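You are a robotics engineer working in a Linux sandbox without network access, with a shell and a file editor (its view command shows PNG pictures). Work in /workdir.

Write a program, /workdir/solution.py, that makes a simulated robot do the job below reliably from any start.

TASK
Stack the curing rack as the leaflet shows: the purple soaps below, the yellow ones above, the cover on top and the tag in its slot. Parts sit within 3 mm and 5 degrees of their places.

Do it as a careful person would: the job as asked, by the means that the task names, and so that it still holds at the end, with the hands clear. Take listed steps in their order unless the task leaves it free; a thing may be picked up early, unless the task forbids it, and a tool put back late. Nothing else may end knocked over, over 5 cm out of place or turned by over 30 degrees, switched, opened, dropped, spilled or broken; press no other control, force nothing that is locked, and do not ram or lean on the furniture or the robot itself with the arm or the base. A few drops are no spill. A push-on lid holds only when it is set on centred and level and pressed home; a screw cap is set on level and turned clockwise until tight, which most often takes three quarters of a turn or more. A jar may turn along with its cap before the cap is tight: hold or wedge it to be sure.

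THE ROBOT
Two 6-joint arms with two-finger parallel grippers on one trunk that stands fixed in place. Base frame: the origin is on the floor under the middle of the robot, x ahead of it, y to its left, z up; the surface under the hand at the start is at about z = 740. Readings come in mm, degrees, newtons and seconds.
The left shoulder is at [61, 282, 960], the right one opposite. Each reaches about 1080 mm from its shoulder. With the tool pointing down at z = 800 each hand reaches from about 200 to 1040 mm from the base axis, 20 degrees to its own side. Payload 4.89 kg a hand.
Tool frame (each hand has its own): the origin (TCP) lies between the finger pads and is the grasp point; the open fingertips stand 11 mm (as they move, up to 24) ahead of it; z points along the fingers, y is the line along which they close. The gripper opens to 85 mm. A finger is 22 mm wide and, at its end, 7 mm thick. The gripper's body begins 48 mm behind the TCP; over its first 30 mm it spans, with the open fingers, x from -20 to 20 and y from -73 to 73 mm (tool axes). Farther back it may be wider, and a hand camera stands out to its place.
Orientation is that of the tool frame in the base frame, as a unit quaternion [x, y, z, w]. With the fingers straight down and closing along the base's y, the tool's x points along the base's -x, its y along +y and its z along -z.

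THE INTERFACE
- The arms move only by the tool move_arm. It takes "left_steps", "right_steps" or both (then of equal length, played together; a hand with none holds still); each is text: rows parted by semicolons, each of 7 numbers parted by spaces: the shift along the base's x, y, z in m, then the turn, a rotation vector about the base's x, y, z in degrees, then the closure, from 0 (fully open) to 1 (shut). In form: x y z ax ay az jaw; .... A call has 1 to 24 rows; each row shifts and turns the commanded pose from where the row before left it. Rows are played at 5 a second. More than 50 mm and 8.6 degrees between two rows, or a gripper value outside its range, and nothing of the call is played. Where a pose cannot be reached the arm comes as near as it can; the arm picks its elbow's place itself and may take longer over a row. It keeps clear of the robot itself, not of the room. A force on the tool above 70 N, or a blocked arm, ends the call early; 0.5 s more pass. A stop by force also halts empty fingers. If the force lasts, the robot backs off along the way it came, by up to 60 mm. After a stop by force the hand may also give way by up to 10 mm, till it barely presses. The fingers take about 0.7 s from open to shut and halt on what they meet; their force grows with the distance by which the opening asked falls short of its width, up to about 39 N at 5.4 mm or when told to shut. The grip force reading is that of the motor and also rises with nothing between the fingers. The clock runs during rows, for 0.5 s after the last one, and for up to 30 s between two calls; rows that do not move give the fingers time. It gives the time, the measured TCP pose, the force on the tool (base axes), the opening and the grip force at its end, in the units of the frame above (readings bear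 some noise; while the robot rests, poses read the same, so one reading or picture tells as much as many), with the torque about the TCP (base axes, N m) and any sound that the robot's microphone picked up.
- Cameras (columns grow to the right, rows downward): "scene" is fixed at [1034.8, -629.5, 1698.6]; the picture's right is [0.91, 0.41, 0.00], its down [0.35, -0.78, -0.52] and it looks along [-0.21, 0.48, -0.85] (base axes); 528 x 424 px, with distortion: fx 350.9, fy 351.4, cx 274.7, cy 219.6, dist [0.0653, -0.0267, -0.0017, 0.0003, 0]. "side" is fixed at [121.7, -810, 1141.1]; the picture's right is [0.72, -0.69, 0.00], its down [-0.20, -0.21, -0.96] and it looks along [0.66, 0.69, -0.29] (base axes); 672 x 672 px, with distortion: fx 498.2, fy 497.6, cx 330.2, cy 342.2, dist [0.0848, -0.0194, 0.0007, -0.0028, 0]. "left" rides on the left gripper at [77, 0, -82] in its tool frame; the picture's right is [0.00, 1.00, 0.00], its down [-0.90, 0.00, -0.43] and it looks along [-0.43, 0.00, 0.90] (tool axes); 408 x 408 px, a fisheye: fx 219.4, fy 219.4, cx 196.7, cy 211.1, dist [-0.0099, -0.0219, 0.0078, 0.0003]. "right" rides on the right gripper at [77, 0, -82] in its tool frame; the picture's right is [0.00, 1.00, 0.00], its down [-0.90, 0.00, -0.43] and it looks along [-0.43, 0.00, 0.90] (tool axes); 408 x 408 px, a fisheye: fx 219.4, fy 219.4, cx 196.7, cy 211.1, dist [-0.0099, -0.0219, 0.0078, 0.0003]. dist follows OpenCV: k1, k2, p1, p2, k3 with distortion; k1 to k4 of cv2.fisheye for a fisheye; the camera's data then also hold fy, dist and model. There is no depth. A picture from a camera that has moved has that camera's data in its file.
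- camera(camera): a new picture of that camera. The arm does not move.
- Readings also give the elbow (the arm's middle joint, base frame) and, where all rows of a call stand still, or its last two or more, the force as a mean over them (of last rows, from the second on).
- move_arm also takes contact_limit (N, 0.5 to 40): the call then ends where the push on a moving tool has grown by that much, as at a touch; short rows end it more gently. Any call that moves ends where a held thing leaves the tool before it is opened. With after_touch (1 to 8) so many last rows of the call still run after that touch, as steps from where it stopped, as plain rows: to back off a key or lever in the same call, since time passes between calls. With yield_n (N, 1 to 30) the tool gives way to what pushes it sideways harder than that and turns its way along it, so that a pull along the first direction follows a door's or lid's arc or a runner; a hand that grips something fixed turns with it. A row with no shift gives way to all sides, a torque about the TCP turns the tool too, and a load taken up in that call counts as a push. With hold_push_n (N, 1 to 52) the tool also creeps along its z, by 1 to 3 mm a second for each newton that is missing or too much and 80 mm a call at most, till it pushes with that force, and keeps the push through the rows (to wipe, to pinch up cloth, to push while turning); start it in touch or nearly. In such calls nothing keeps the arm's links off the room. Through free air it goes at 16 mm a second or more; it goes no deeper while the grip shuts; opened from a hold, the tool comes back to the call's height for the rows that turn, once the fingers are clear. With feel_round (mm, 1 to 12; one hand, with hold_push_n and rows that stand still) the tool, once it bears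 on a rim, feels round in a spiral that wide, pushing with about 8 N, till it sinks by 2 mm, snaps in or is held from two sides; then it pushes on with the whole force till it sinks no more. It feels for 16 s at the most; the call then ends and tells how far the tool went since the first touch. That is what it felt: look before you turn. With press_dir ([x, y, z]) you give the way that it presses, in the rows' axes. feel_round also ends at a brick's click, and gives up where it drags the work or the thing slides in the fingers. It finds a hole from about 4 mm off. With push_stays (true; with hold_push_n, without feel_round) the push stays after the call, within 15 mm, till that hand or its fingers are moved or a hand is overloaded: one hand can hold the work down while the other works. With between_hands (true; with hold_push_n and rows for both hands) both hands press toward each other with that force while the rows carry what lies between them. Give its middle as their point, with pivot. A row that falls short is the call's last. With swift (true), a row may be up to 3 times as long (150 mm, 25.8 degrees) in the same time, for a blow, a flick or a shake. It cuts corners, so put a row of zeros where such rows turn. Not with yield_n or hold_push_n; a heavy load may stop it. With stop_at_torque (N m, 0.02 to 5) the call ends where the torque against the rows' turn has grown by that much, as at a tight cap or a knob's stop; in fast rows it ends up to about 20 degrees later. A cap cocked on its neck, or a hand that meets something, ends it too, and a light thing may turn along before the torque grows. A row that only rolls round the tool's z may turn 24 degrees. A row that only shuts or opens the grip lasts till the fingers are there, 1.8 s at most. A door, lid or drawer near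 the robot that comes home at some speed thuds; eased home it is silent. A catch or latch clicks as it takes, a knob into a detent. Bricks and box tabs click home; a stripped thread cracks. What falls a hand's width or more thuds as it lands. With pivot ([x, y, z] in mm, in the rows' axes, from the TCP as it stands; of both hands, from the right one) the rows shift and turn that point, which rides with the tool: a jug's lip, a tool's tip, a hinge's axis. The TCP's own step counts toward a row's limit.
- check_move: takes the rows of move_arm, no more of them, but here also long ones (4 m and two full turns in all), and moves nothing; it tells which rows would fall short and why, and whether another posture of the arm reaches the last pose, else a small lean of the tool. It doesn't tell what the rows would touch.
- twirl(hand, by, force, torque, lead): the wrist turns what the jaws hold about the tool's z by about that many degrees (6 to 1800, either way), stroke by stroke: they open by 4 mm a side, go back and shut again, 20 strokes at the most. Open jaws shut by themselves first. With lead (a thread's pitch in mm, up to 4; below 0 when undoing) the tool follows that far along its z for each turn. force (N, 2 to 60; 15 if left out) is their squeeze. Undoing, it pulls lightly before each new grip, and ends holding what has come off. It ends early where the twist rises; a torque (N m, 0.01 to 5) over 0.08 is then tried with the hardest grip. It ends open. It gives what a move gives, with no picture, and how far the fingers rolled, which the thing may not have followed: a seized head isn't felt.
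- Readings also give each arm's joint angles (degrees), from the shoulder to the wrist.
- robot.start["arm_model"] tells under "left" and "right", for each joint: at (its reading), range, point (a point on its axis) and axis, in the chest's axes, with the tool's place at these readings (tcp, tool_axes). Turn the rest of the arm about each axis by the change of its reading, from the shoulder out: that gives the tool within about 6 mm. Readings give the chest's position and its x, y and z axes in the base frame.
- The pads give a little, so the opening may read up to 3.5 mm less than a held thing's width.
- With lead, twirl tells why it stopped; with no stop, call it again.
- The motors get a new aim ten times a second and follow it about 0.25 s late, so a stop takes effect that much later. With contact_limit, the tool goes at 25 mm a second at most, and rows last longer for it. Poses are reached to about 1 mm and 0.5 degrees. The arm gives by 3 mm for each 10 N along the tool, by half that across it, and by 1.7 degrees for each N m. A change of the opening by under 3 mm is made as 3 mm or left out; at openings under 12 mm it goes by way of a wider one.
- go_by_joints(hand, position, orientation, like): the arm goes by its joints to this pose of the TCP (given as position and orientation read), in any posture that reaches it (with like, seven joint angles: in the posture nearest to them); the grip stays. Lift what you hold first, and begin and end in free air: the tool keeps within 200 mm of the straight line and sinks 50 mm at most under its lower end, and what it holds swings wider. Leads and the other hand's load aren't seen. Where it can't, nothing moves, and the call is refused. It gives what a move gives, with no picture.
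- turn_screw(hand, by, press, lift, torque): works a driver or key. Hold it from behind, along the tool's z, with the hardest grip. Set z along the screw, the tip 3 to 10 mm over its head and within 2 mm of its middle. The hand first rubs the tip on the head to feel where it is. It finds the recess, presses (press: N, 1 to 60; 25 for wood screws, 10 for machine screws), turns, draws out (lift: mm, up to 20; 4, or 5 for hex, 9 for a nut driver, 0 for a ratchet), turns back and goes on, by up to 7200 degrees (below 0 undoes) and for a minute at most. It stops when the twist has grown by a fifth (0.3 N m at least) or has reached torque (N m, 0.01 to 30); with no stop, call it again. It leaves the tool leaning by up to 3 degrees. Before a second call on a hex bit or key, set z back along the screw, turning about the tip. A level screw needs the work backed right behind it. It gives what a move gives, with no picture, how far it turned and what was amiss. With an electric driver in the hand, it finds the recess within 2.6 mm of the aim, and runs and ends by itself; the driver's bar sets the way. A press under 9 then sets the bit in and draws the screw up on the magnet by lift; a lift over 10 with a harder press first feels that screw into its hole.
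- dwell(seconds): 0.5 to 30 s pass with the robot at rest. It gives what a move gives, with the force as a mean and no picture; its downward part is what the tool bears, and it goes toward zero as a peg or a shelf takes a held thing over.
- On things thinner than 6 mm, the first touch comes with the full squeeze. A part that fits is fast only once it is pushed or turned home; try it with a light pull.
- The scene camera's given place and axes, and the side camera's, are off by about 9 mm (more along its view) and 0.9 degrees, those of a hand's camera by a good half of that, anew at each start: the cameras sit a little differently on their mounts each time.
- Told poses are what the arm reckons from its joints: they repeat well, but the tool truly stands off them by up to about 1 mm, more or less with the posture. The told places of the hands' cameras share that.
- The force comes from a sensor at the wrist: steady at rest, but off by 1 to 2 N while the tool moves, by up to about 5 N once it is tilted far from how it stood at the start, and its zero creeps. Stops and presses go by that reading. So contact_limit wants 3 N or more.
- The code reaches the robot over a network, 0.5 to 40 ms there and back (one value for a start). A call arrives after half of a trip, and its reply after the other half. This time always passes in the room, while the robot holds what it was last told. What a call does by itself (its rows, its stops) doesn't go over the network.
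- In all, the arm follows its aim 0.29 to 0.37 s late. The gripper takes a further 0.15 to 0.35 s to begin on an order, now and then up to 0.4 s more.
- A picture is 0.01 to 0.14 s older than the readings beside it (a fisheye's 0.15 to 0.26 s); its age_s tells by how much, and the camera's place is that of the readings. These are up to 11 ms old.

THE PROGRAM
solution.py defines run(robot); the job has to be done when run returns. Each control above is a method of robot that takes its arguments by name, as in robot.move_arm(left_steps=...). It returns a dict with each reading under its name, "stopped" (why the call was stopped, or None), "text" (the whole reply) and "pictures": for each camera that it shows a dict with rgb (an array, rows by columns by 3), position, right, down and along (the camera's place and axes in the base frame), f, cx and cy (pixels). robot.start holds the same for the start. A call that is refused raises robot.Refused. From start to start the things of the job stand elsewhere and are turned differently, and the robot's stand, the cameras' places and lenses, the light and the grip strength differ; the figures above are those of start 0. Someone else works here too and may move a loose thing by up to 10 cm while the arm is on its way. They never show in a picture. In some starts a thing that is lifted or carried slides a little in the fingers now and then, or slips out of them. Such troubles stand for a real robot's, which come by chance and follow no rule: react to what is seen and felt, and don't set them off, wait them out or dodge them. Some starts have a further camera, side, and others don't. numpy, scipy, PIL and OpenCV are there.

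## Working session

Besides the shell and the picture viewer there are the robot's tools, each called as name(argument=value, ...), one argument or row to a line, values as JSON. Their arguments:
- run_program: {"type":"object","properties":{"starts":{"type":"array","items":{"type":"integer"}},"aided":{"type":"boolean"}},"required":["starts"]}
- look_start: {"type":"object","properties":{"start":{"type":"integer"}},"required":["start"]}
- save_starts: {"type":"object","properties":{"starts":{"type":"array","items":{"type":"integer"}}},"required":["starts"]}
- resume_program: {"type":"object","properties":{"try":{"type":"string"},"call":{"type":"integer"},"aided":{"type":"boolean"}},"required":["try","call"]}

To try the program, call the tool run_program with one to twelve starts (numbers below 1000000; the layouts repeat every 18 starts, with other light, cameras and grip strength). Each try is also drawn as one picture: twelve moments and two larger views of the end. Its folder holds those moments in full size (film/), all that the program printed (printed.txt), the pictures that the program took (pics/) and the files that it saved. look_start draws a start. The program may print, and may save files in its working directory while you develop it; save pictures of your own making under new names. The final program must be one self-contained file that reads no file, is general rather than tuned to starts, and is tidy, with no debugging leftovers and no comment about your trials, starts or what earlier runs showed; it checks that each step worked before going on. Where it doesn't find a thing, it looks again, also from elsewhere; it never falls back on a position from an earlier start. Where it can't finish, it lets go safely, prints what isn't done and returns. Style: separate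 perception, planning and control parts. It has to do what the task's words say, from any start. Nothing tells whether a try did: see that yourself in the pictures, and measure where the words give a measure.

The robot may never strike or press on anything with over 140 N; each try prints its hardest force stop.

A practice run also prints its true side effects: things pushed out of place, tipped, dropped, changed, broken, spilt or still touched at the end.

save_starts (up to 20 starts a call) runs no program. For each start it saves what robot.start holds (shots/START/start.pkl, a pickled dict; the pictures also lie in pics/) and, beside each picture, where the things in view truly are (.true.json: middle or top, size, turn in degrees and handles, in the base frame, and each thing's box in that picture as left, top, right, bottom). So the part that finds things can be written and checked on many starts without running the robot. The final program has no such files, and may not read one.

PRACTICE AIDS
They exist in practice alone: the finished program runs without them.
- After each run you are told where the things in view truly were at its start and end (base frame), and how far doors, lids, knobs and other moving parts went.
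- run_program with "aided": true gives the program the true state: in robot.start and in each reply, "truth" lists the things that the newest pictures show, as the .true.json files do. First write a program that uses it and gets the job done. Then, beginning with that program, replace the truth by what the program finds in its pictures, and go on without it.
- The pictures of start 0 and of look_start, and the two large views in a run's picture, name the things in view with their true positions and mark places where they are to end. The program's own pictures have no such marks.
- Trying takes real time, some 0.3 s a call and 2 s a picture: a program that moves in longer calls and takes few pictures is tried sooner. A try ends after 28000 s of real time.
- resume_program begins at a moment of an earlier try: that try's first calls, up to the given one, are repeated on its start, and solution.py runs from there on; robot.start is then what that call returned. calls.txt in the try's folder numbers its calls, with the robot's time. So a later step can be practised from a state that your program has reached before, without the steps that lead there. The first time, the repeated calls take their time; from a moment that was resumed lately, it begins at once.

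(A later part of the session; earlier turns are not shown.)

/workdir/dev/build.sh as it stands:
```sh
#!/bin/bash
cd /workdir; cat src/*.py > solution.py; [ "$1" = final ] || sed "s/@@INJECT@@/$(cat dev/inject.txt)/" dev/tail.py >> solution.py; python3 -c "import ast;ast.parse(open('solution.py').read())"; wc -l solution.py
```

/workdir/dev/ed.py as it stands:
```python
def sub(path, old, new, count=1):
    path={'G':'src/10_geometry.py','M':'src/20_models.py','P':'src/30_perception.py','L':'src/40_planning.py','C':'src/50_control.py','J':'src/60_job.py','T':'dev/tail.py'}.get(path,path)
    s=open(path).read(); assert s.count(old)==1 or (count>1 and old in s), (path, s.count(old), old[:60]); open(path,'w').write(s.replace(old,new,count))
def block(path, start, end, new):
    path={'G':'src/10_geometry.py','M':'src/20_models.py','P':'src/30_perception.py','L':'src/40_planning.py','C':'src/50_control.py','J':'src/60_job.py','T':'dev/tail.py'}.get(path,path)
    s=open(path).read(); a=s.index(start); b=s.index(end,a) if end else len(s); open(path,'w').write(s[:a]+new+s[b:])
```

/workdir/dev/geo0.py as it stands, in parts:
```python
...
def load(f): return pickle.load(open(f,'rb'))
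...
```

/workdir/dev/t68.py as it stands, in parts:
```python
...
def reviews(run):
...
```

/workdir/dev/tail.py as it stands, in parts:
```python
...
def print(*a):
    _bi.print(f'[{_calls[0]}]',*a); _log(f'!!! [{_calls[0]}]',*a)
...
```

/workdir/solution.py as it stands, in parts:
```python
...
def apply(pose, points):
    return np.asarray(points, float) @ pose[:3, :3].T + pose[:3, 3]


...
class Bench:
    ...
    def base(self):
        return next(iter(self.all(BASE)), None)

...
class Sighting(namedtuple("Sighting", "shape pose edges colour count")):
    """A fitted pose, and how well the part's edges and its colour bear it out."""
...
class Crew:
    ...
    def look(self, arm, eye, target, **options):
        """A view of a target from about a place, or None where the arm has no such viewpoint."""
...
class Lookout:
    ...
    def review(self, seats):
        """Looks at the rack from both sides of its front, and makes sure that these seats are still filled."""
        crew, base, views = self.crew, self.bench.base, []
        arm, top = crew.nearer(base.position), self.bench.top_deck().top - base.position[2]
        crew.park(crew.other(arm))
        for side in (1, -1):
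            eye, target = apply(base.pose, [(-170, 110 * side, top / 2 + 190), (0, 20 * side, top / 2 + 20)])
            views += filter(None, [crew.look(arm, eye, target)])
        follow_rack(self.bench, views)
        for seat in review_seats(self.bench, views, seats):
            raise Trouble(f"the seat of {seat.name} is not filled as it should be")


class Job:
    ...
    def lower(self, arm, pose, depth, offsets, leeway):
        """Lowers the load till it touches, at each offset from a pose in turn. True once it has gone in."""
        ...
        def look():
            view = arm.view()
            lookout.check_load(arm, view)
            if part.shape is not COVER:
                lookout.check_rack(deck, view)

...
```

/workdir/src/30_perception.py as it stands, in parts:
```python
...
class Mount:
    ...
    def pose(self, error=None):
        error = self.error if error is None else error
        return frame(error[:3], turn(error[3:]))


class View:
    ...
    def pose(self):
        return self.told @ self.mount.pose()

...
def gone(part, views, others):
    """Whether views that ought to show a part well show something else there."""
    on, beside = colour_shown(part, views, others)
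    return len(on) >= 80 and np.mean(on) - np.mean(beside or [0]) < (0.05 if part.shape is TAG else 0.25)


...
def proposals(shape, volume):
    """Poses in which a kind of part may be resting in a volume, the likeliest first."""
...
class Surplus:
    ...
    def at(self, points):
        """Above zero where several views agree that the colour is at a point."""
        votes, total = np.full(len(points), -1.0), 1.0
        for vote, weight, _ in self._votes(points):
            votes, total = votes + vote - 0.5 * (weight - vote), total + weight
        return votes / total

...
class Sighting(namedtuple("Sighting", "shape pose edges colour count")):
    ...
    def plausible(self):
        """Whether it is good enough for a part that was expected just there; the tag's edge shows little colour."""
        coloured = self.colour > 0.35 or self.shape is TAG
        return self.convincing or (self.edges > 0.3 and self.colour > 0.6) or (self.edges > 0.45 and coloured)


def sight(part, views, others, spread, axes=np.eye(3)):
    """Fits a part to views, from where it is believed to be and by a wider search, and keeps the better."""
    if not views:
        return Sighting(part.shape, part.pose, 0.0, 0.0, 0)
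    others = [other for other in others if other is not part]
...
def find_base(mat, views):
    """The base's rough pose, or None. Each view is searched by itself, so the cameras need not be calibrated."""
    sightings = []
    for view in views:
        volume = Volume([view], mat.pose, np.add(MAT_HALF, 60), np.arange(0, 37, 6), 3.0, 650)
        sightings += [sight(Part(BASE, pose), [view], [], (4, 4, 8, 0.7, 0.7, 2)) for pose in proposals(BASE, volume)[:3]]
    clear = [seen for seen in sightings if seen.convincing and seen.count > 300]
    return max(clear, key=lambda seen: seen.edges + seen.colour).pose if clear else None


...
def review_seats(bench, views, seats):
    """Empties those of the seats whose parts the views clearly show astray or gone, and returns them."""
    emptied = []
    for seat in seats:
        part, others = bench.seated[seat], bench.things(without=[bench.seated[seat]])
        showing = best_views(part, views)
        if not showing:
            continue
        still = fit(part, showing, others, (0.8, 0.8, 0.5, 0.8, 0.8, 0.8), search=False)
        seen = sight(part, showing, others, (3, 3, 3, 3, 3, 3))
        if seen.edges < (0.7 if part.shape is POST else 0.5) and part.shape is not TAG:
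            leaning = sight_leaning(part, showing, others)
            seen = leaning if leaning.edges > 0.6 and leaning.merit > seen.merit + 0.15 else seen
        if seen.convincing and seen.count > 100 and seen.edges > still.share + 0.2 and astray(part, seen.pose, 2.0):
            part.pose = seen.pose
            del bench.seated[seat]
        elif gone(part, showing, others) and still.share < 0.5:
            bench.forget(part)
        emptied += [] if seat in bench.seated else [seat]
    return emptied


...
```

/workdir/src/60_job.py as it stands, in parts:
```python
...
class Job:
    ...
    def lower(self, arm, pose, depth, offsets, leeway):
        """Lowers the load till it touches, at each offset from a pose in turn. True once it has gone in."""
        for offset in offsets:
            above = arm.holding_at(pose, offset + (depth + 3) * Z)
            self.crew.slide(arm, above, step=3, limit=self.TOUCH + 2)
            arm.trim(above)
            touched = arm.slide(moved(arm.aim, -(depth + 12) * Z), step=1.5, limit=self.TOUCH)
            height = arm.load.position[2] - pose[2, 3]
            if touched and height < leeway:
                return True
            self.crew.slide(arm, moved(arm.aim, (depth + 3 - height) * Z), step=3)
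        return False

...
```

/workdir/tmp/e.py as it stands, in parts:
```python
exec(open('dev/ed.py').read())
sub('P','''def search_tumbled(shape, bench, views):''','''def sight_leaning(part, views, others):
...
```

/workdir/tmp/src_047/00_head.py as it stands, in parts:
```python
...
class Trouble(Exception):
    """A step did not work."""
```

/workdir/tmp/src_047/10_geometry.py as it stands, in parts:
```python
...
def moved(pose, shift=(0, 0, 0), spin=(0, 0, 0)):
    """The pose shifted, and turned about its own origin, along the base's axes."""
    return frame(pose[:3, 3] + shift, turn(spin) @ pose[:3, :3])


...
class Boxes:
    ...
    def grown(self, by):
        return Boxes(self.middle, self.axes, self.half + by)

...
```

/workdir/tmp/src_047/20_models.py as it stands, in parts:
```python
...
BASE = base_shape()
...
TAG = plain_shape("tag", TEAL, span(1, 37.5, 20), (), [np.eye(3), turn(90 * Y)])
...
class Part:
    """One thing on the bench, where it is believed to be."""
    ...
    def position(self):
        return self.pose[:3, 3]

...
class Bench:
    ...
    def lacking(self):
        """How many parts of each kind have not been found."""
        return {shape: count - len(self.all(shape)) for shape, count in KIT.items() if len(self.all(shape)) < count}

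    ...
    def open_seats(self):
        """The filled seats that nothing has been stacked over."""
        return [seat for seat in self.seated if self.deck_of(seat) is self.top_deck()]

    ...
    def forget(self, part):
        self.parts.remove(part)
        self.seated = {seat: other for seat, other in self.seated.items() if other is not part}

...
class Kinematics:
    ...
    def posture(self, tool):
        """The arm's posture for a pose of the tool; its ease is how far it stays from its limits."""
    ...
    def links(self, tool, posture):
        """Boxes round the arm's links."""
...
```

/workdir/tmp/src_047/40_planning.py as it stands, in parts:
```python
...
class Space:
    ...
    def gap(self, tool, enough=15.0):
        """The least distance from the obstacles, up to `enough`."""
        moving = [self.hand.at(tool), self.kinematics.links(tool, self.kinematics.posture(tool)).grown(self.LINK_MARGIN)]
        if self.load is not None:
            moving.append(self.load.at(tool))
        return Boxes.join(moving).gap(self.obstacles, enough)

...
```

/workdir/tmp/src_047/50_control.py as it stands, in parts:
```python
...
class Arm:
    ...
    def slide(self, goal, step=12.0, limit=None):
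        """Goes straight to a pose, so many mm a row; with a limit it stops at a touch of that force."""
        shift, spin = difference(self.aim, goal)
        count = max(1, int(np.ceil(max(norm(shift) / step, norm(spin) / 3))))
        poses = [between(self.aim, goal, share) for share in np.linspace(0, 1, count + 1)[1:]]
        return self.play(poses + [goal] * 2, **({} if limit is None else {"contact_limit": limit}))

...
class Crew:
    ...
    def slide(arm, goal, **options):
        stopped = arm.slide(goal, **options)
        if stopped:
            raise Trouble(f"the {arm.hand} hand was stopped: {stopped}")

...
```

```bash
cd /workdir && python3 - <<'E'
exec(open('dev/ed.py').read())
sub('P','''        elif gone(part, showing, others) and still.share < 0.5:
            bench.forget(part)
''','''        elif still.share < 0.5 and (gone(part, showing, others) or seen.refuted):
            bench.forget(part)
''')
sub('P','''        return self.convincing or (self.edges > 0.3 and self.colour > 0.6) or (self.edges > 0.45 and coloured)
''','''        return self.convincing or (self.edges > 0.3 and self.colour > 0.6) or (self.edges > 0.45 and coloured)

    @property
    def refuted(self):
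        """Whether enough of the part was in view to say that it is not there."""
        return self.count > 200 and not self.plausible and self.shape is not TAG
''')
sub('P','''        sightings += [sight(Part(BASE, pose), [view], [], (4, 4, 8, 0.7, 0.7, 2)) for pose in proposals(BASE, volume)[:3]]
''','''        for pose in proposals(BASE, volume)[:3]:
            sightings.append(sight(Part(BASE, pose), [view], [], (4, 4, 8, 0.7, 0.7, 2)))
''')
sub('L','''        moving = [self.hand.at(tool), self.kinematics.links(tool, self.kinematics.posture(tool)).grown(self.LINK_MARGIN)]
''','''        links = self.kinematics.links(tool, self.kinematics.posture(tool))
        moving = [self.hand.at(tool), links.grown(self.LINK_MARGIN)]
''')
sub('J','''            touched = arm.slide(moved(arm.aim, -(depth + 12) * Z), step=1.5, limit=self.TOUCH)
            height = arm.load.position[2] - pose[2, 3]
            if touched and height < leeway:
''','''            if arm.slide(moved(arm.aim, -(depth + 12) * Z), step=1.5, limit=self.TOUCH) is None:
                raise Trouble(f"the {arm.load.shape.name} meets nothing where it should come to rest")
            height = arm.load.position[2] - pose[2, 3]
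            if height < leeway:
''')
E
cat > dev/t69.py <<'E'
exec(open('dev/t68.py').read().split("if __name__")[0])
for run in sys.argv[1:]:
    for n,b,V in reviews(run):
        seats=[s for s in b.open_seats()]
        t=time.time(); r=review_seats(b,V,seats)
        print(run,n,len(V),len(seats),[ (s.name) for s in r],{s.name:c for s,c in b.lacking().items()},f'{time.time()-t:.0f}s',flush=True)
E
(python3 dev/t69.py 047_start236 047_start218 047_start223 047_start224 047_start225 047_start226 047_start227 047_start231 > tmp/o1.txt 2>&1 &) ; python3 dev/t69.py $(ls runs | grep ^037) > tmp/o2.txt 2>&1; sleep 20; cat tmp/o1.txt tmp/o2.txt
```

```text
047_start236 76 11 7 ['lower post 3', 'lower post 4'] {'post': 1} 4s
047_start236 102 1 9 ['lower post 3'] {} 1s
047_start236 138 14 4 ['yellow soap 3', 'yellow soap 1', 'yellow soap 4', 'yellow soap 2'] {'yellow soap': 4} 4s
047_start236 171 14 0 [] {'yellow soap': 3} 0s
047_start236 201 14 0 [] {'yellow soap': 3} 0s
047_start236 231 14 0 [] {'yellow soap': 3} 0s
047_start236 264 14 0 [] {'yellow soap': 3} 0s
047_start218 66 1 9 [] {} 1s
047_start218 115 2 8 [] {} 1s
047_start218 123 2 0 [] {} 0s
047_start223 77 2 9 [] {} 2s
047_start223 132 2 8 [] {} 2s
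047_start223 140 2 0 [] {} 0s
047_start224 76 2 9 [] {} 1s
047_start224 130 2 8 [] {} 2s
047_start224 138 2 0 [] {} 0s
047_start225 81 2 9 [] {} 1s
047_start225 129 2 8 [] {} 1s
047_start225 137 2 0 [] {} 0s
047_start226 67 14 6 ['tag'] {'post': 1, 'tag': 1} 3s
047_start226 108 2 9 [] {} 3s
047_start226 159 2 8 [] {} 3s
047_start226 167 2 0 [] {} 0s
047_start227 77 2 9 [] {} 2s
047_start227 125 2 8 [] {} 2s
047_start227 135 2 0 [] {} 0s
047_start231 72 2 9 [] {} 3s
047_start231 123 2 8 [] {} 2s
047_start231 131 2 0 [] {} 0s
037_start207 42 14 3 [] {} 1s
037_start207 93 2 9 [] {} 3s
037_start207 141 2 8 [] {} 3s
037_start207 149 2 0 [] {} 0s
037_start211 75 2 9 [] {} 2s
037_start211 126 2 8 [] {} 2s
037_start211 134 2 0 [] {} 0s
037_start212 25 14 0 [] {} 0s
037_start212 86 2 9 [] {} 3s
037_start212 137 2 8 [] {} 1s
037_start212 145 2 0 [] {} 0s
037_start215 69 2 9 [] {} 1s
037_start215 120 14 7 [] {'post': 1} 2s
037_start215 139 2 8 [] {} 1s
037_start215 147 2 0 [] {} 0s
037_start218 66 1 9 [] {} 1s
037_start218 72 14 9 ['lower post 3', 'lower post 4', 'lower post 2', 'lower post 1'] {'post': 4} 6s
037_start218 117 1 9 [] {'post': 1} 1s
037_start218 144 14 4 [] {'post': 1} 1s
037_start218 170 14 4 [] {'post': 1} 1s
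037_start218 196 14 4 [] {'post': 1} 2s
037_start218 222 14 4 [] {'post': 1} 2s
037_start218 248 14 4 [] {'post': 1} 1s
037_start219 74 2 9 [] {} 1s
037_start219 79 14 9 [] {'tray': 1} 5s
037_start219 93 2 9 [] {} 1s
037_start219 141 2 8 [] {} 1s
037_start219 149 2 0 [] {} 0s
037_start220 72 2 9 [] {} 1s
037_start220 122 2 8 [] {} 1s
037_start220 130 2 0 [] {} 0s
037_start221 80 2 9 [] {} 1s
037_start221 137 2 8 [] {} 1s
037_start221 145 2 0 [] {} 0s
```

```bash
cd /workdir && python3 - <<'E'
exec(open('dev/ed.py').read())
sub('J','''        for side in (1, -1):
            eye, target = apply(base.pose, [(-170, 110 * side, top / 2 + 190), (0, 20 * side, top / 2 + 20)])
            views += filter(None, [crew.look(arm, eye, target)])
''','''        for side in (1, -1, 0):
            eye, target = apply(base.pose, [(-170, 110 * side, top / 2 + 190), (0, 20 * side, top / 2 + 20)])
            views += filter(None, [crew.look(arm, eye, target)] if len(views) < 2 else [])
''')
E
dev/build.sh && cp -r src tmp/src_048 && python3 -m pyflakes solution.py 2>/dev/null | head; time python3 dev/sim.py 047_start236 2>&1 | tail -5; cat dev/brief.sh
```

```text
2502 solution.py
047_start236 ok 20 48s shove12
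#!/bin/bash
# brief log: moves, slides, failed lowers, troubles
for r in "$@"; do echo "== $r"; grep -E "^(DROP|move|!!!|stock|calib|end|   (tumbled|lost|new|shifted|stop|sound))|SLID|False|gone\?" runs/$r/log.txt | sed -E 's/ +/ /g; s/\[ /[/g; s/ cpu[0-9]+//' | cut -c1-150; done
real	0m48.225s
user	0m48.314s
sys	0m0.072s
```

run_program(
  starts=[222,236,228,229,230,232,233,234,235],
)

```text
start 222: the program ran to its end; ended at 1490 s after 609 calls; force stops 0; side effects: none; picture: runs/048_start222/film.png
truly, at the start (base frame, mm): curing rack base middle [856.0, -16.0, 766.0], turned -92.0 degrees; fresh lavender soap middle [737.0, 316.0, 762.0], turned -147.0 degrees; rack post middle [735.0, 83.0, 795.0], turned -92.0 degrees; fresh lavender soap middle [844.0, 165.0, 762.0], turned 177.0 degrees; rack post middle [736.0, 138.0, 795.0], turned -92.0 degrees; fresh lavender soap middle [832.0, 274.0, 762.0], turned 177.0 degrees; rack post middle [738.0, 193.0, 795.0], turned -92.0 degrees; fresh lavender soap middle [824.0, 399.0, 762.0], turned 104.0 degrees; rack post middle [740.0, 248.0, 795.0], turned -92.0 degrees; fresh lemongrass soap middle [814.0, -194.0, 778.0], turned -89.0 degrees; rack post middle [728.0, -106.0, 795.0], turned -92.0 degrees; fresh lemongrass soap middle [812.0, -254.0, 778.0], turned -94.0 degrees; rack post middle [727.0, -161.0, 795.0], turned -92.0 degrees; fresh lemongrass soap middle [698.0, -370.0, 762.0], turned -160.0 degrees; rack post middle [725.0, -216.0, 795.0], turned -92.0 degrees; fresh lemongrass soap middle [838.0, -376.0, 762.0], turned 177.0 degrees
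truly, at the end (base frame, mm): curing rack base middle [856.0, -16.0, 766.0], turned -92.0 degrees; fresh lavender soap middle [859.0, 57.0, 800.0], turned 88.0 degrees; rack post middle [806.0, 104.0, 818.0], turned -92.0 degrees; fresh lavender soap middle [858.0, 9.0, 800.0], turned 88.0 degrees; rack post middle [915.0, 100.0, 818.0], turned -122.0 degrees; fresh lavender soap middle [856.0, -39.0, 800.0], turned 88.0 degrees; rack post middle [807.0, 104.0, 912.0], turned -77.0 degrees; fresh lavender soap middle [854.0, -88.0, 800.0], turned 88.0 degrees; rack post middle [914.0, 100.0, 912.0], turned -108.0 degrees; fresh lemongrass soap middle [855.0, -40.0, 894.0], turned -92.0 degrees; rack post middle [798.0, -132.0, 818.0], turned -107.0 degrees; fresh lemongrass soap middle [853.0, -88.0, 894.0], turned -92.0 degrees; rack post middle [906.0, -135.0, 818.0], turned -62.0 degrees; fresh lemongrass soap middle [860.0, 56.0, 894.0], turned -92.0 degrees; rack post middle [798.0, -133.0, 912.0], turned -92.0 degrees; fresh lemongrass soap middle [856.0, 8.0, 894.0], turned -92.0 degrees
[609] The rack is stacked.

start 236: the program ran to its end; ended at 1230 s after 512 calls; force stops 0; side effects: none; picture: runs/048_start236/film.png
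truly, at the start (base frame, mm): curing rack base middle [588.0, 474.0, 766.0], turned -45.0 degrees; fresh lavender soap middle [436.0, 576.0, 778.0], turned -42.0 degrees; rack post middle [433.0, 454.0, 795.0], turned -45.0 degrees; fresh lavender soap middle [242.0, 603.0, 762.0], turned -174.0 degrees; rack post middle [395.0, 493.0, 795.0], turned -45.0 degrees; fresh lavender soap middle [411.0, 654.0, 762.0], turned -139.0 degrees; rack post middle [356.0, 532.0, 795.0], turned -45.0 degrees; fresh lavender soap middle [309.0, 762.0, 762.0], turned 156.0 degrees; rack post middle [317.0, 571.0, 795.0], turned -45.0 degrees; fresh lemongrass soap middle [689.0, 320.0, 778.0], turned -42.0 degrees; rack post middle [567.0, 319.0, 795.0], turned -45.0 degrees; fresh lemongrass soap middle [732.0, 278.0, 778.0], turned -47.0 degrees; rack post middle [606.0, 280.0, 795.0], turned -45.0 degrees; fresh lemongrass soap middle [701.0, 117.0, 761.0], turned -135.0 degrees; rack post middle [645.0, 241.0, 795.0], turned -45.0 degrees; fresh lemongrass soap middle [839.0, 221.0, 762.0], turned -139.0 degrees
truly, at the end (base frame, mm): curing rack base middle [588.0, 474.0, 766.0], turned -45.0 degrees; fresh lavender soap middle [538.0, 525.0, 800.0], turned -45.0 degrees; rack post middle [468.0, 519.0, 818.0], turned -45.0 degrees; fresh lavender soap middle [641.0, 423.0, 800.0], turned -45.0 degrees; rack post middle [468.0, 520.0, 912.0], turned -31.0 degrees; fresh lavender soap middle [573.0, 491.0, 800.0], turned -45.0 degrees; rack post middle [544.0, 595.0, 912.0], turned -60.0 degrees; fresh lavender soap middle [606.0, 457.0, 800.0], turned -45.0 degrees; rack post middle [711.0, 428.0, 912.0], turned -76.0 degrees; fresh lemongrass soap middle [605.0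, 457.0, 894.0], turned 135.0 degrees; rack post middle [710.0, 429.0, 818.0], turned -31.0 degrees; fresh lemongrass soap middle [641.0, 423.0, 894.0], turned -45.0 degrees; rack post middle [634.0, 352.0, 818.0], turned -46.0 degrees; fresh lemongrass soap middle [572.0, 491.0, 894.0], turned 135.0 degrees; rack post middle [544.0, 596.0, 818.0], turned -25.0 degrees; fresh lemongrass soap middle [538.0, 525.0, 894.0], turned 135.0 degrees
[512] The rack is stacked.

start 228: the program ran to its end; ended at 1268 s after 529 calls; force stops 0; side effects: none; picture: runs/048_start228/film.png
truly, at the start (base frame, mm): curing rack base middle [804.0, -51.0, 766.0], turned -91.0 degrees; fresh lavender soap middle [779.0, 173.0, 762.0], turned 176.0 degrees; rack post middle [680.0, 46.0, 795.0], turned -91.0 degrees; fresh lavender soap middle [638.0, 306.0, 761.0], turned 179.0 degrees; rack post middle [681.0, 101.0, 795.0], turned -91.0 degrees; fresh lavender soap middle [771.0, 250.0, 778.0], turned -90.0 degrees; rack post middle [682.0, 156.0, 795.0], turned -91.0 degrees; fresh lavender soap middle [780.0, 333.0, 762.0], turned 176.0 degrees; rack post middle [682.0, 211.0, 795.0], turned -91.0 degrees; fresh lemongrass soap middle [765.0, -230.0, 778.0], turned -88.0 degrees; rack post middle [678.0, -144.0, 795.0], turned -91.0 degrees; fresh lemongrass soap middle [665.0, -442.0, 762.0], turned -174.0 degrees; rack post middle [678.0, -199.0, 795.0], turned -91.0 degrees; fresh lemongrass soap middle [703.0, -358.0, 762.0], turned 176.0 degrees; rack post middle [677.0, -254.0, 795.0], turned -91.0 degrees; fresh lemongrass soap middle [776.0, -473.0, 762.0], turned -82.0 degrees
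truly, at the end (base frame, mm): curing rack base middle [804.0, -51.0, 766.0], turned -91.0 degrees; fresh lavender soap middle [805.0, -74.0, 800.0], turned 89.0 degrees; rack post middle [752.0, 68.0, 818.0], turned -91.0 degrees; fresh lavender soap middle [805.0, -26.0, 800.0], turned 89.0 degrees; rack post middle [860.0, 66.0, 818.0], turned -93.0 degrees; fresh lavender soap middle [805.0, 22.0, 800.0], turned -91.0 degrees; rack post middle [752.0, 67.0, 912.0], turned -76.0 degrees; fresh lavender soap middle [804.0, -122.0, 800.0], turned 89.0 degrees; rack post middle [860.0, 66.0, 912.0], turned -106.0 degrees; fresh lemongrass soap middle [803.0, -123.0, 894.0], turned -91.0 degrees; rack post middle [749.0, -168.0, 818.0], turned -109.0 degrees; fresh lemongrass soap middle [805.0, 21.0, 894.0], turned -91.0 degrees; rack post middle [857.0, -169.0, 818.0], turned -106.0 degrees; fresh lemongrass soap middle [805.0, -28.0, 894.0], turned -90.0 degrees; rack post middle [749.0, -168.0, 912.0], turned -105.0 degrees; fresh lemongrass soap middle [804.0, -75.0, 894.0], turned -91.0 degrees
[529] The rack is stacked.

start 229: the program ran to its end; ended at 1454 s after 594 calls; force stops 0; side effects: none; picture: runs/048_start229/film.png
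truly, at the start (base frame, mm): curing rack base middle [809.0, 33.0, 766.0], turned -89.0 degrees; fresh lavender soap middle [654.0, 385.0, 762.0], turned -178.0 degrees; rack post middle [682.0, 125.0, 795.0], turned -89.0 degrees; fresh lavender soap middle [753.0, 211.0, 762.0], turned 172.0 degrees; rack post middle [681.0, 180.0, 795.0], turned -89.0 degrees; fresh lavender soap middle [763.0, 362.0, 762.0], turned 172.0 degrees; rack post middle [680.0, 235.0, 795.0], turned -89.0 degrees; fresh lavender soap middle [763.0, 461.0, 762.0], turned 91.0 degrees; rack post middle [678.0, 290.0, 795.0], turned -89.0 degrees; fresh lemongrass soap middle [777.0, -148.0, 778.0], turned -86.0 degrees; rack post middle [687.0, -65.0, 795.0], turned -89.0 degrees; fresh lemongrass soap middle [643.0, -257.0, 760.0], turned -179.0 degrees; rack post middle [688.0, -120.0, 795.0], turned -89.0 degrees; fresh lemongrass soap middle [773.0, -248.0, 762.0], turned 172.0 degrees; rack post middle [690.0, -175.0, 795.0], turned -89.0 degrees; fresh lemongrass soap middle [795.0, -362.0, 762.0], turned -76.0 degrees
truly, at the end (base frame, mm): curing rack base middle [809.0, 33.0, 766.0], turned -89.0 degrees; fresh lavender soap middle [810.0, 57.0, 800.0], turned 91.0 degrees; rack post middle [753.0, 150.0, 818.0], turned -75.0 degrees; fresh lavender soap middle [808.0, 106.0, 800.0], turned 91.0 degrees; rack post middle [861.0, 152.0, 818.0], turned -74.0 degrees; fresh lavender soap middle [812.0, -39.0, 800.0], turned -89.0 degrees; rack post middle [753.0, 151.0, 912.0], turned -73.0 degrees; fresh lavender soap middle [810.0, 9.0, 800.0], turned 91.0 degrees; rack post middle [862.0, 152.0, 912.0], turned -104.0 degrees; fresh lemongrass soap middle [812.0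, -39.0, 894.0], turned -89.0 degrees; rack post middle [758.0, -86.0, 818.0], turned -89.0 degrees; fresh lemongrass soap middle [809.0, 58.0, 894.0], turned -88.0 degrees; rack post middle [866.0, -84.0, 818.0], turned -59.0 degrees; fresh lemongrass soap middle [810.0, 9.0, 894.0], turned -88.0 degrees; rack post middle [758.0, -86.0, 912.0], turned -104.0 degrees; fresh lemongrass soap middle [808.0, 106.0, 894.0], turned -89.0 degrees
[594] The rack is stacked.

start 230: the program ran to its end; ended at 1302 s after 525 calls; force stops 0; side effects: none; picture: runs/048_start230/film.png
truly, at the start (base frame, mm): curing rack base middle [761.0, -17.0, 766.0], turned -90.0 degrees; fresh lavender soap middle [725.0, 163.0, 778.0], turned -87.0 degrees; rack post middle [637.0, 79.0, 795.0], turned -90.0 degrees; fresh lavender soap middle [725.0, 223.0, 778.0], turned -92.0 degrees; rack post middle [637.0, 134.0, 795.0], turned -90.0 degrees; fresh lavender soap middle [725.0, 283.0, 778.0], turned -89.0 degrees; rack post middle [637.0, 189.0, 795.0], turned -90.0 degrees; fresh lavender soap middle [726.0, 343.0, 778.0], turned -93.0 degrees; rack post middle [637.0, 244.0, 795.0], turned -90.0 degrees; fresh lemongrass soap middle [689.0, -454.0, 761.0], turned -90.0 degrees; rack post middle [636.0, -111.0, 795.0], turned -90.0 degrees; fresh lemongrass soap middle [718.0, -204.0, 762.0], turned -177.0 degrees; rack post middle [636.0, -166.0, 795.0], turned -90.0 degrees; fresh lemongrass soap middle [723.0, -317.0, 778.0], turned -89.0 degrees; rack post middle [636.0, -221.0, 795.0], turned -90.0 degrees; fresh lemongrass soap middle [627.0, -356.0, 762.0], turned 156.0 degrees
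truly, at the end (base frame, mm): curing rack base middle [760.0, -17.0, 766.0], turned -90.0 degrees; fresh lavender soap middle [762.0, 55.0, 800.0], turned -90.0 degrees; rack post middle [708.0, 102.0, 818.0], turned -90.0 degrees; fresh lavender soap middle [760.0, -41.0, 800.0], turned -91.0 degrees; rack post middle [815.0, 100.0, 818.0], turned -75.0 degrees; fresh lavender soap middle [761.0, 7.0, 800.0], turned -90.0 degrees; rack post middle [708.0, 101.0, 912.0], turned -105.0 degrees; fresh lavender soap middle [761.0, -90.0, 800.0], turned -91.0 degrees; rack post middle [816.0, 101.0, 912.0], turned -105.0 degrees; fresh lemongrass soap middle [761.0, 7.0, 894.0], turned -90.0 degrees; rack post middle [706.0, -134.0, 818.0], turned -90.0 degrees; fresh lemongrass soap middle [762.0, -40.0, 894.0], turned -90.0 degrees; rack post middle [814.0, -135.0, 818.0], turned -105.0 degrees; fresh lemongrass soap middle [760.0, -89.0, 894.0], turned -90.0 degrees; rack post middle [706.0, -135.0, 912.0], turned -105.0 degrees; fresh lemongrass soap middle [762.0, 56.0, 894.0], turned -90.0 degrees
[525] The rack is stacked.

start 232: the program ran to its end; ended at 1494 s after 594 calls; force stops 0; side effects: none; picture: runs/048_start232/film.png
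truly, at the start (base frame, mm): curing rack base middle [754.0, 35.0, 766.0], turned -90.0 degrees; fresh lavender soap middle [673.0, 303.0, 762.0], turned 172.0 degrees; rack post middle [630.0, 130.0, 795.0], turned -90.0 degrees; fresh lavender soap middle [689.0, 451.0, 762.0], turned 90.0 degrees; rack post middle [630.0, 185.0, 795.0], turned -90.0 degrees; fresh lavender soap middle [760.0, 298.0, 762.0], turned 172.0 degrees; rack post middle [630.0, 240.0, 795.0], turned -90.0 degrees; fresh lavender soap middle [701.0, 387.0, 762.0], turned 172.0 degrees; rack post middle [630.0, 295.0, 795.0], turned -90.0 degrees; fresh lemongrass soap middle [616.0, -293.0, 762.0], turned 167.0 degrees; rack post middle [630.0, -60.0, 795.0], turned -90.0 degrees; fresh lemongrass soap middle [699.0, -253.0, 762.0], turned 172.0 degrees; rack post middle [630.0, -115.0, 795.0], turned -90.0 degrees; fresh lemongrass soap middle [738.0, -142.0, 762.0], turned 172.0 degrees; rack post middle [630.0, -170.0, 795.0], turned -90.0 degrees; fresh lemongrass soap middle [687.0, -406.0, 760.0], turned -90.0 degrees
truly, at the end (base frame, mm): curing rack base middle [754.0, 35.0, 766.0], turned -90.0 degrees; fresh lavender soap middle [755.0, 11.0, 800.0], turned 90.0 degrees; rack post middle [701.0, 153.0, 818.0], turned -90.0 degrees; fresh lavender soap middle [755.0, 60.0, 800.0], turned 90.0 degrees; rack post middle [809.0, 153.0, 818.0], turned -75.0 degrees; fresh lavender soap middle [755.0, 106.0, 800.0], turned 90.0 degrees; rack post middle [702.0, 153.0, 912.0], turned -75.0 degrees; fresh lavender soap middle [755.0, -37.0, 800.0], turned 90.0 degrees; rack post middle [810.0, 152.0, 912.0], turned -105.0 degrees; fresh lemongrass soap middle [756.0, 107.0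, 894.0], turned 90.0 degrees; rack post middle [701.0, -83.0, 818.0], turned -90.0 degrees; fresh lemongrass soap middle [756.0, 11.0, 894.0], turned -90.0 degrees; rack post middle [809.0, -83.0, 818.0], turned -105.0 degrees; fresh lemongrass soap middle [755.0, -38.0, 894.0], turned -91.0 degrees; rack post middle [701.0, -84.0, 912.0], turned -102.0 degrees; fresh lemongrass soap middle [756.0, 58.0, 894.0], turned -90.0 degrees
[434] Trouble: the post slipped out of the fingers.
[594] The rack is stacked.

start 233: the program ran to its end; ended at 1346 s after 546 calls; force stops 0; side effects: none; picture: runs/048_start233/film.png
truly, at the start (base frame, mm): curing rack base middle [754.0, -65.0, 766.0], turned -90.0 degrees; fresh lavender soap middle [581.0, 49.0, 760.0], turned -180.0 degrees; rack post middle [630.0, 30.0, 795.0], turned -90.0 degrees; fresh lavender soap middle [618.0, 304.0, 762.0], turned -177.0 degrees; rack post middle [630.0, 85.0, 795.0], turned -90.0 degrees; fresh lavender soap middle [718.0, 235.0, 778.0], turned -89.0 degrees; rack post middle [630.0, 140.0, 795.0], turned -90.0 degrees; fresh lavender soap middle [706.0, 330.0, 762.0], turned 122.0 degrees; rack post middle [630.0, 195.0, 795.0], turned -90.0 degrees; fresh lemongrass soap middle [736.0, -500.0, 761.0], turned -90.0 degrees; rack post middle [630.0, -160.0, 795.0], turned -90.0 degrees; fresh lemongrass soap middle [718.0, -305.0, 778.0], turned -92.0 degrees; rack post middle [630.0, -215.0, 795.0], turned -90.0 degrees; fresh lemongrass soap middle [726.0, -362.0, 762.0], turned -176.0 degrees; rack post middle [630.0, -270.0, 795.0], turned -90.0 degrees; fresh lemongrass soap middle [619.0, -421.0, 762.0], turned 177.0 degrees
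truly, at the end (base frame, mm): curing rack base middle [754.0, -65.0, 766.0], turned -90.0 degrees; fresh lavender soap middle [756.0, -41.0, 800.0], turned -90.0 degrees; rack post middle [701.0, 53.0, 818.0], turned -90.0 degrees; fresh lavender soap middle [755.0, -89.0, 800.0], turned 90.0 degrees; rack post middle [809.0, 53.0, 818.0], turned -74.0 degrees; fresh lavender soap middle [755.0, 8.0, 800.0], turned -90.0 degrees; rack post middle [702.0, 54.0, 912.0], turned -90.0 degrees; fresh lavender soap middle [755.0, -137.0, 800.0], turned 90.0 degrees; rack post middle [809.0, 54.0, 912.0], turned -91.0 degrees; fresh lemongrass soap middle [755.0, 8.0, 894.0], turned -90.0 degrees; rack post middle [701.0, -182.0, 818.0], turned -105.0 degrees; fresh lemongrass soap middle [755.0, -137.0, 894.0], turned -90.0 degrees; rack post middle [809.0, -182.0, 818.0], turned -108.0 degrees; fresh lemongrass soap middle [754.0, -89.0, 894.0], turned -90.0 degrees; rack post middle [701.0, -182.0, 912.0], turned -108.0 degrees; fresh lemongrass soap middle [756.0, -41.0, 894.0], turned -90.0 degrees
[546] The rack is stacked.

start 234: the program ran to its end; ended at 1436 s after 589 calls; force stops 0; side effects: none; picture: runs/048_start234/film.png
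truly, at the start (base frame, mm): curing rack base middle [796.0, -60.0, 766.0], turned -91.0 degrees; fresh lavender soap middle [771.0, 176.0, 762.0], turned -179.0 degrees; rack post middle [673.0, 37.0, 795.0], turned -91.0 degrees; fresh lavender soap middle [628.0, 296.0, 760.0], turned 179.0 degrees; rack post middle [674.0, 92.0, 795.0], turned -91.0 degrees; fresh lavender soap middle [765.0, 240.0, 778.0], turned -90.0 degrees; rack post middle [675.0, 147.0, 795.0], turned -91.0 degrees; fresh lavender soap middle [766.0, 300.0, 778.0], turned -94.0 degrees; rack post middle [676.0, 202.0, 795.0], turned -91.0 degrees; fresh lemongrass soap middle [808.0, -393.0, 762.0], turned -179.0 degrees; rack post middle [670.0, -153.0, 795.0], turned -91.0 degrees; fresh lemongrass soap middle [755.0, -300.0, 778.0], turned -93.0 degrees; rack post middle [669.0, -208.0, 795.0], turned -91.0 degrees; fresh lemongrass soap middle [662.0, -463.0, 762.0], turned 178.0 degrees; rack post middle [668.0, -263.0, 795.0], turned -91.0 degrees; fresh lemongrass soap middle [760.0, -482.0, 762.0], turned -95.0 degrees
truly, at the end (base frame, mm): curing rack base middle [796.0, -60.0, 766.0], turned -91.0 degrees; fresh lavender soap middle [797.0, -85.0, 800.0], turned 89.0 degrees; rack post middle [744.0, 58.0, 818.0], turned -90.0 degrees; fresh lavender soap middle [796.0, -133.0, 800.0], turned 89.0 degrees; rack post middle [852.0, 56.0, 818.0], turned -93.0 degrees; fresh lavender soap middle [797.0, -36.0, 800.0], turned -91.0 degrees; rack post middle [745.0, 58.0, 912.0], turned -91.0 degrees; fresh lavender soap middle [798.0, 12.0, 800.0], turned -91.0 degrees; rack post middle [852.0, 57.0, 912.0], turned -106.0 degrees; fresh lemongrass soap middle [796.0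, -85.0, 894.0], turned -91.0 degrees; rack post middle [741.0, -177.0, 818.0], turned -106.0 degrees; fresh lemongrass soap middle [796.0, -133.0, 894.0], turned -91.0 degrees; rack post middle [849.0, -179.0, 818.0], turned -106.0 degrees; fresh lemongrass soap middle [798.0, 12.0, 894.0], turned -90.0 degrees; rack post middle [741.0, -178.0, 912.0], turned -106.0 degrees; fresh lemongrass soap middle [797.0, -36.0, 894.0], turned -91.0 degrees
[68] Trouble: the tag slipped out of the fingers.
[589] The rack is stacked.

start 235: the program ran to its end; ended at 1539 s after 627 calls; force stops 0; side effects: none; picture: runs/048_start235/film.png
truly, at the start (base frame, mm): curing rack base middle [854.0, -65.0, 766.0], turned -90.0 degrees; fresh lavender soap middle [796.0, 137.0, 762.0], turned 179.0 degrees; rack post middle [730.0, 30.0, 795.0], turned -90.0 degrees; fresh lavender soap middle [701.0, 280.0, 762.0], turned 159.0 degrees; rack post middle [730.0, 85.0, 795.0], turned -90.0 degrees; fresh lavender soap middle [818.0, 235.0, 778.0], turned -89.0 degrees; rack post middle [730.0, 140.0, 795.0], turned -90.0 degrees; fresh lavender soap middle [819.0, 325.0, 762.0], turned 140.0 degrees; rack post middle [730.0, 195.0, 795.0], turned -90.0 degrees; fresh lemongrass soap middle [818.0, -245.0, 778.0], turned -87.0 degrees; rack post middle [730.0, -160.0, 795.0], turned -90.0 degrees; fresh lemongrass soap middle [720.0, -440.0, 762.0], turned 169.0 degrees; rack post middle [730.0, -215.0, 795.0], turned -90.0 degrees; fresh lemongrass soap middle [818.0, -365.0, 778.0], turned -89.0 degrees; rack post middle [730.0, -270.0, 795.0], turned -90.0 degrees; fresh lemongrass soap middle [801.0, -313.0, 762.0], turned 179.0 degrees
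truly, at the end (base frame, mm): curing rack base middle [854.0, -65.0, 766.0], turned -90.0 degrees; fresh lavender soap middle [854.0, -40.0, 800.0], turned 90.0 degrees; rack post middle [800.0, 53.0, 818.0], turned -75.0 degrees; fresh lavender soap middle [854.0, -138.0, 800.0], turned -90.0 degrees; rack post middle [908.0, 53.0, 818.0], turned -117.0 degrees; fresh lavender soap middle [854.0, 7.0, 800.0], turned -90.0 degrees; rack post middle [800.0, 53.0, 912.0], turned -76.0 degrees; fresh lavender soap middle [854.0, -89.0, 800.0], turned 90.0 degrees; rack post middle [908.0, 53.0, 912.0], turned -90.0 degrees; fresh lemongrass soap middle [854.0, -89.0, 894.0], turned -90.0 degrees; rack post middle [800.0, -184.0, 818.0], turned -106.0 degrees; fresh lemongrass soap middle [854.0, 8.0, 894.0], turned -90.0 degrees; rack post middle [908.0, -182.0, 818.0], turned -76.0 degrees; fresh lemongrass soap middle [854.0, -137.0, 894.0], turned -90.0 degrees; rack post middle [800.0, -184.0, 912.0], turned -106.0 degrees; fresh lemongrass soap middle [854.0, -41.0, 894.0], turned -90.0 degrees
[555] Trouble: the right arm was stopped on its way: stopped in row 11 (right hand): the held thing left the tool; the commanded pose is now the measured one.
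[627] The rack is stacked.
```

```bash
cd /workdir && ls runs/048_start235 | grep -v pkl | head; ls runs/048_start235/film; python3 -c "
from PIL import Image
print(Image.open('runs/048_start235/film.png').size)"; dev/brief.sh 048_start235 | tail -22
```

```text
calls.txt
film
film.png
log.txt
pics
printed.txt
solution.py
00_0s.png
01_45s.png
02_95s.png
03_147s.png
04_242s.png
05_344s.png
06_543s.png
07_764s.png
08_998s.png
09_1173s.png
10_1372s.png
11_1539s.png
(1280, 1000)
move [267] t974 post [730. -215. 795.] lower post 2 right 20.0 [0.25 -0.06 -0.97] [0.26 0. -0.97]
move [288] t1040 post [730. 86. 795.] lower post 1 left 20.0 [0.25 0.07 -0.97] [0.25 -0.07 -0.97]
move [319] t1122 tray [958. 230. 749.] tray left 25.5 [-0. -0.26 -0.97] [0. -0.26 -0.97]
move [344] t1193 yellow soap [819. -365. 778.] yellow soap 1 right 26.0 [0. 0. -1.] [0. -0. -1.]
move [367] t1256 yellow soap [818. -247. 777.] yellow soap 2 right 80.0 [-0.01 0.24 -0.97] [-0. 0.26 -0.97]
move [388] t1310 yellow soap [802. -313. 762.] yellow soap 3 right 80.0 [-0.07 0.82 -0.57] [0. 0.57 -0.82]
move [411] t1370 yellow soap [721. -440. 762.] None right 80.0 [0.23 0.53 -0.82] [-0.01 0.82 -0.57]
move [427] t1415 yellow soap [726. -450. 778.] yellow soap 4 right 26.0 [0.26 0. -0.97] [0.26 -0. -0.97]
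move [448] t1470 post [730. 140. 795.] upper post 3 left 20.0 [-0. -0. -1.] [0. -0. -1.]
move [470] t1518 post [730. -271. 795.] upper post 4 right 20.0 [0. -0. -1.] [0. -0. -1.]
move [491] t1585 post [730. -326. 795.] upper post 2 right 20.0 [0.26 0. -0.97] [0.26 0. -0.97]
move [512] t1645 post [730. 195. 795.] upper post 1 left 20.0 [0.25 -0.06 -0.97] [0.25 -0.07 -0.97]
move [543] t1730 cover [958. -360. 749.] cover right 79.0 [0.26 -0. -0.97] [0.26 0. -0.97]
 stop [555] stopped in row 11 (right hand): the held thing left the tool; the commanded pose is now the measured one
 sound [555] heard: thud
!!! [555] Trouble: the right arm was stopped on its way: stopped in row 11 (right hand): the held thing left the tool; the commanded pose is now the m
stock [593] v133-146 lacking {} stands 9
 new cover [958. -358. 749.] [0. 0. 1.]
move [598] t1867 cover [958. -358. 749.] cover right 79.0 [0.26 -0. -0.97] [0.26 -0. -0.97]
 gone? v156 tag [794. -66. 786.] n321 l0.34
!!! [627] The rack is stacked.
end 627 1948
```

View /workdir/runs/048_start235/film.png

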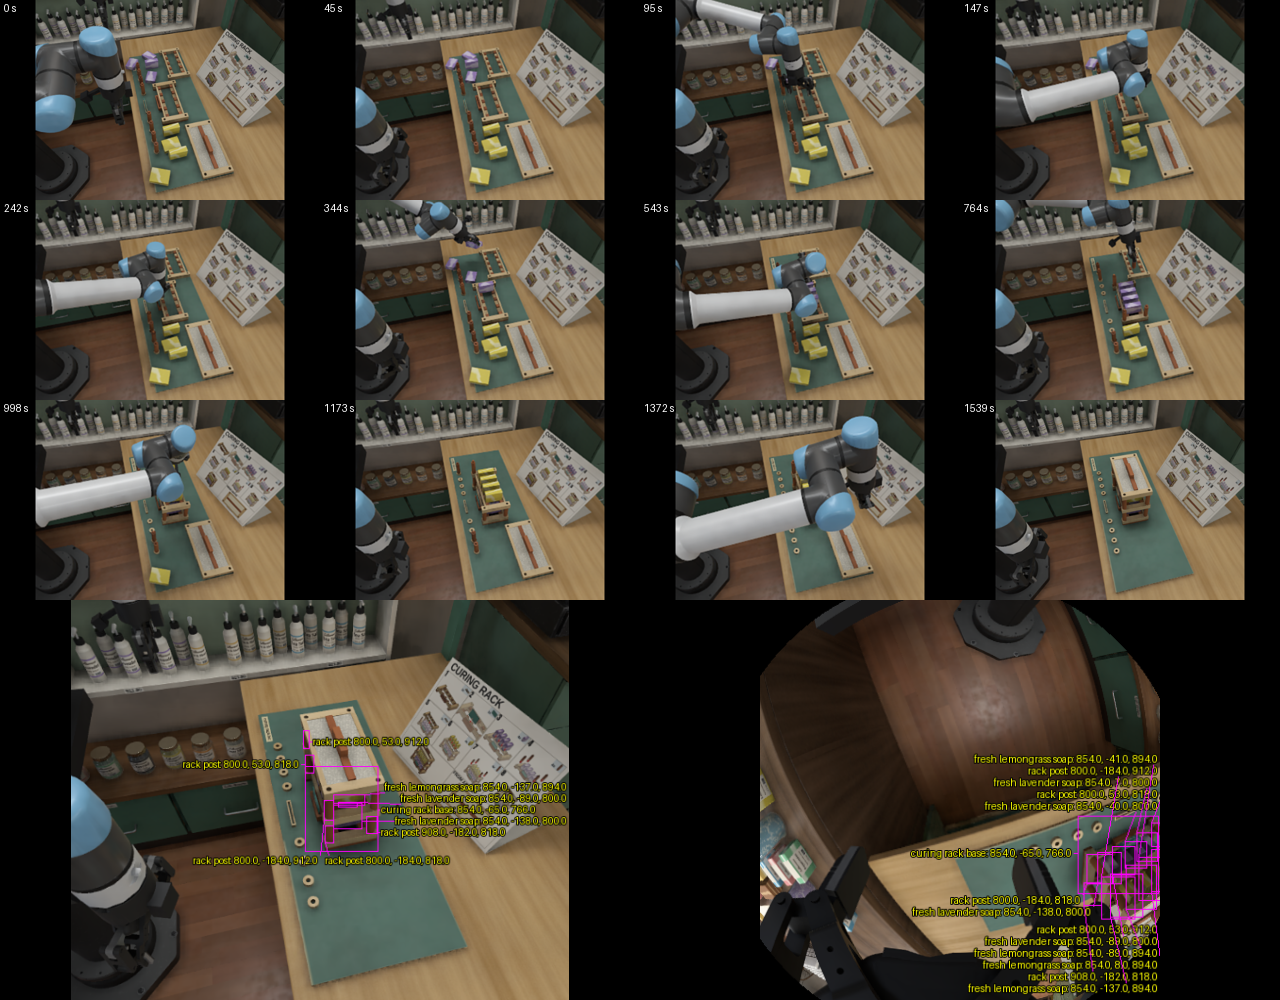

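```bash
cd /workdir && cat > dev/ends.py <<'E'
# montage of the last hand-camera picture(s) of tries
import sys,glob,cv2,numpy as np,os
ims=[]
for run in sys.argv[1:]:
    fs=sorted(glob.glob(f'runs/{run}/pics/*.png'),key=lambda f:int(os.path.basename(f).split('_')[0]))
    im=cv2.imread(fs[-1]); im=np.clip(im[40:330,40:370].astype(float)*1.5,0,255).astype(np.uint8)
    im=cv2.resize(im,None,fx=1.5,fy=1.5,interpolation=cv2.INTER_CUBIC); cv2.putText(im,run,(5,20),0,0.6,(0,255,255),2); ims.append(im)
while len(ims)%3: ims.append(ims[0]*0)
cv2.imwrite('tmp/a.png',np.vstack([np.hstack(ims[i:i+3]) for i in range(0,len(ims),3)]))
E
ls runs/048_start235/pics | tail -4; python3 dev/ends.py $(ls runs | grep ^048)
```

```text
679_right.json
679_right.png
682_right.json
682_right.png
```

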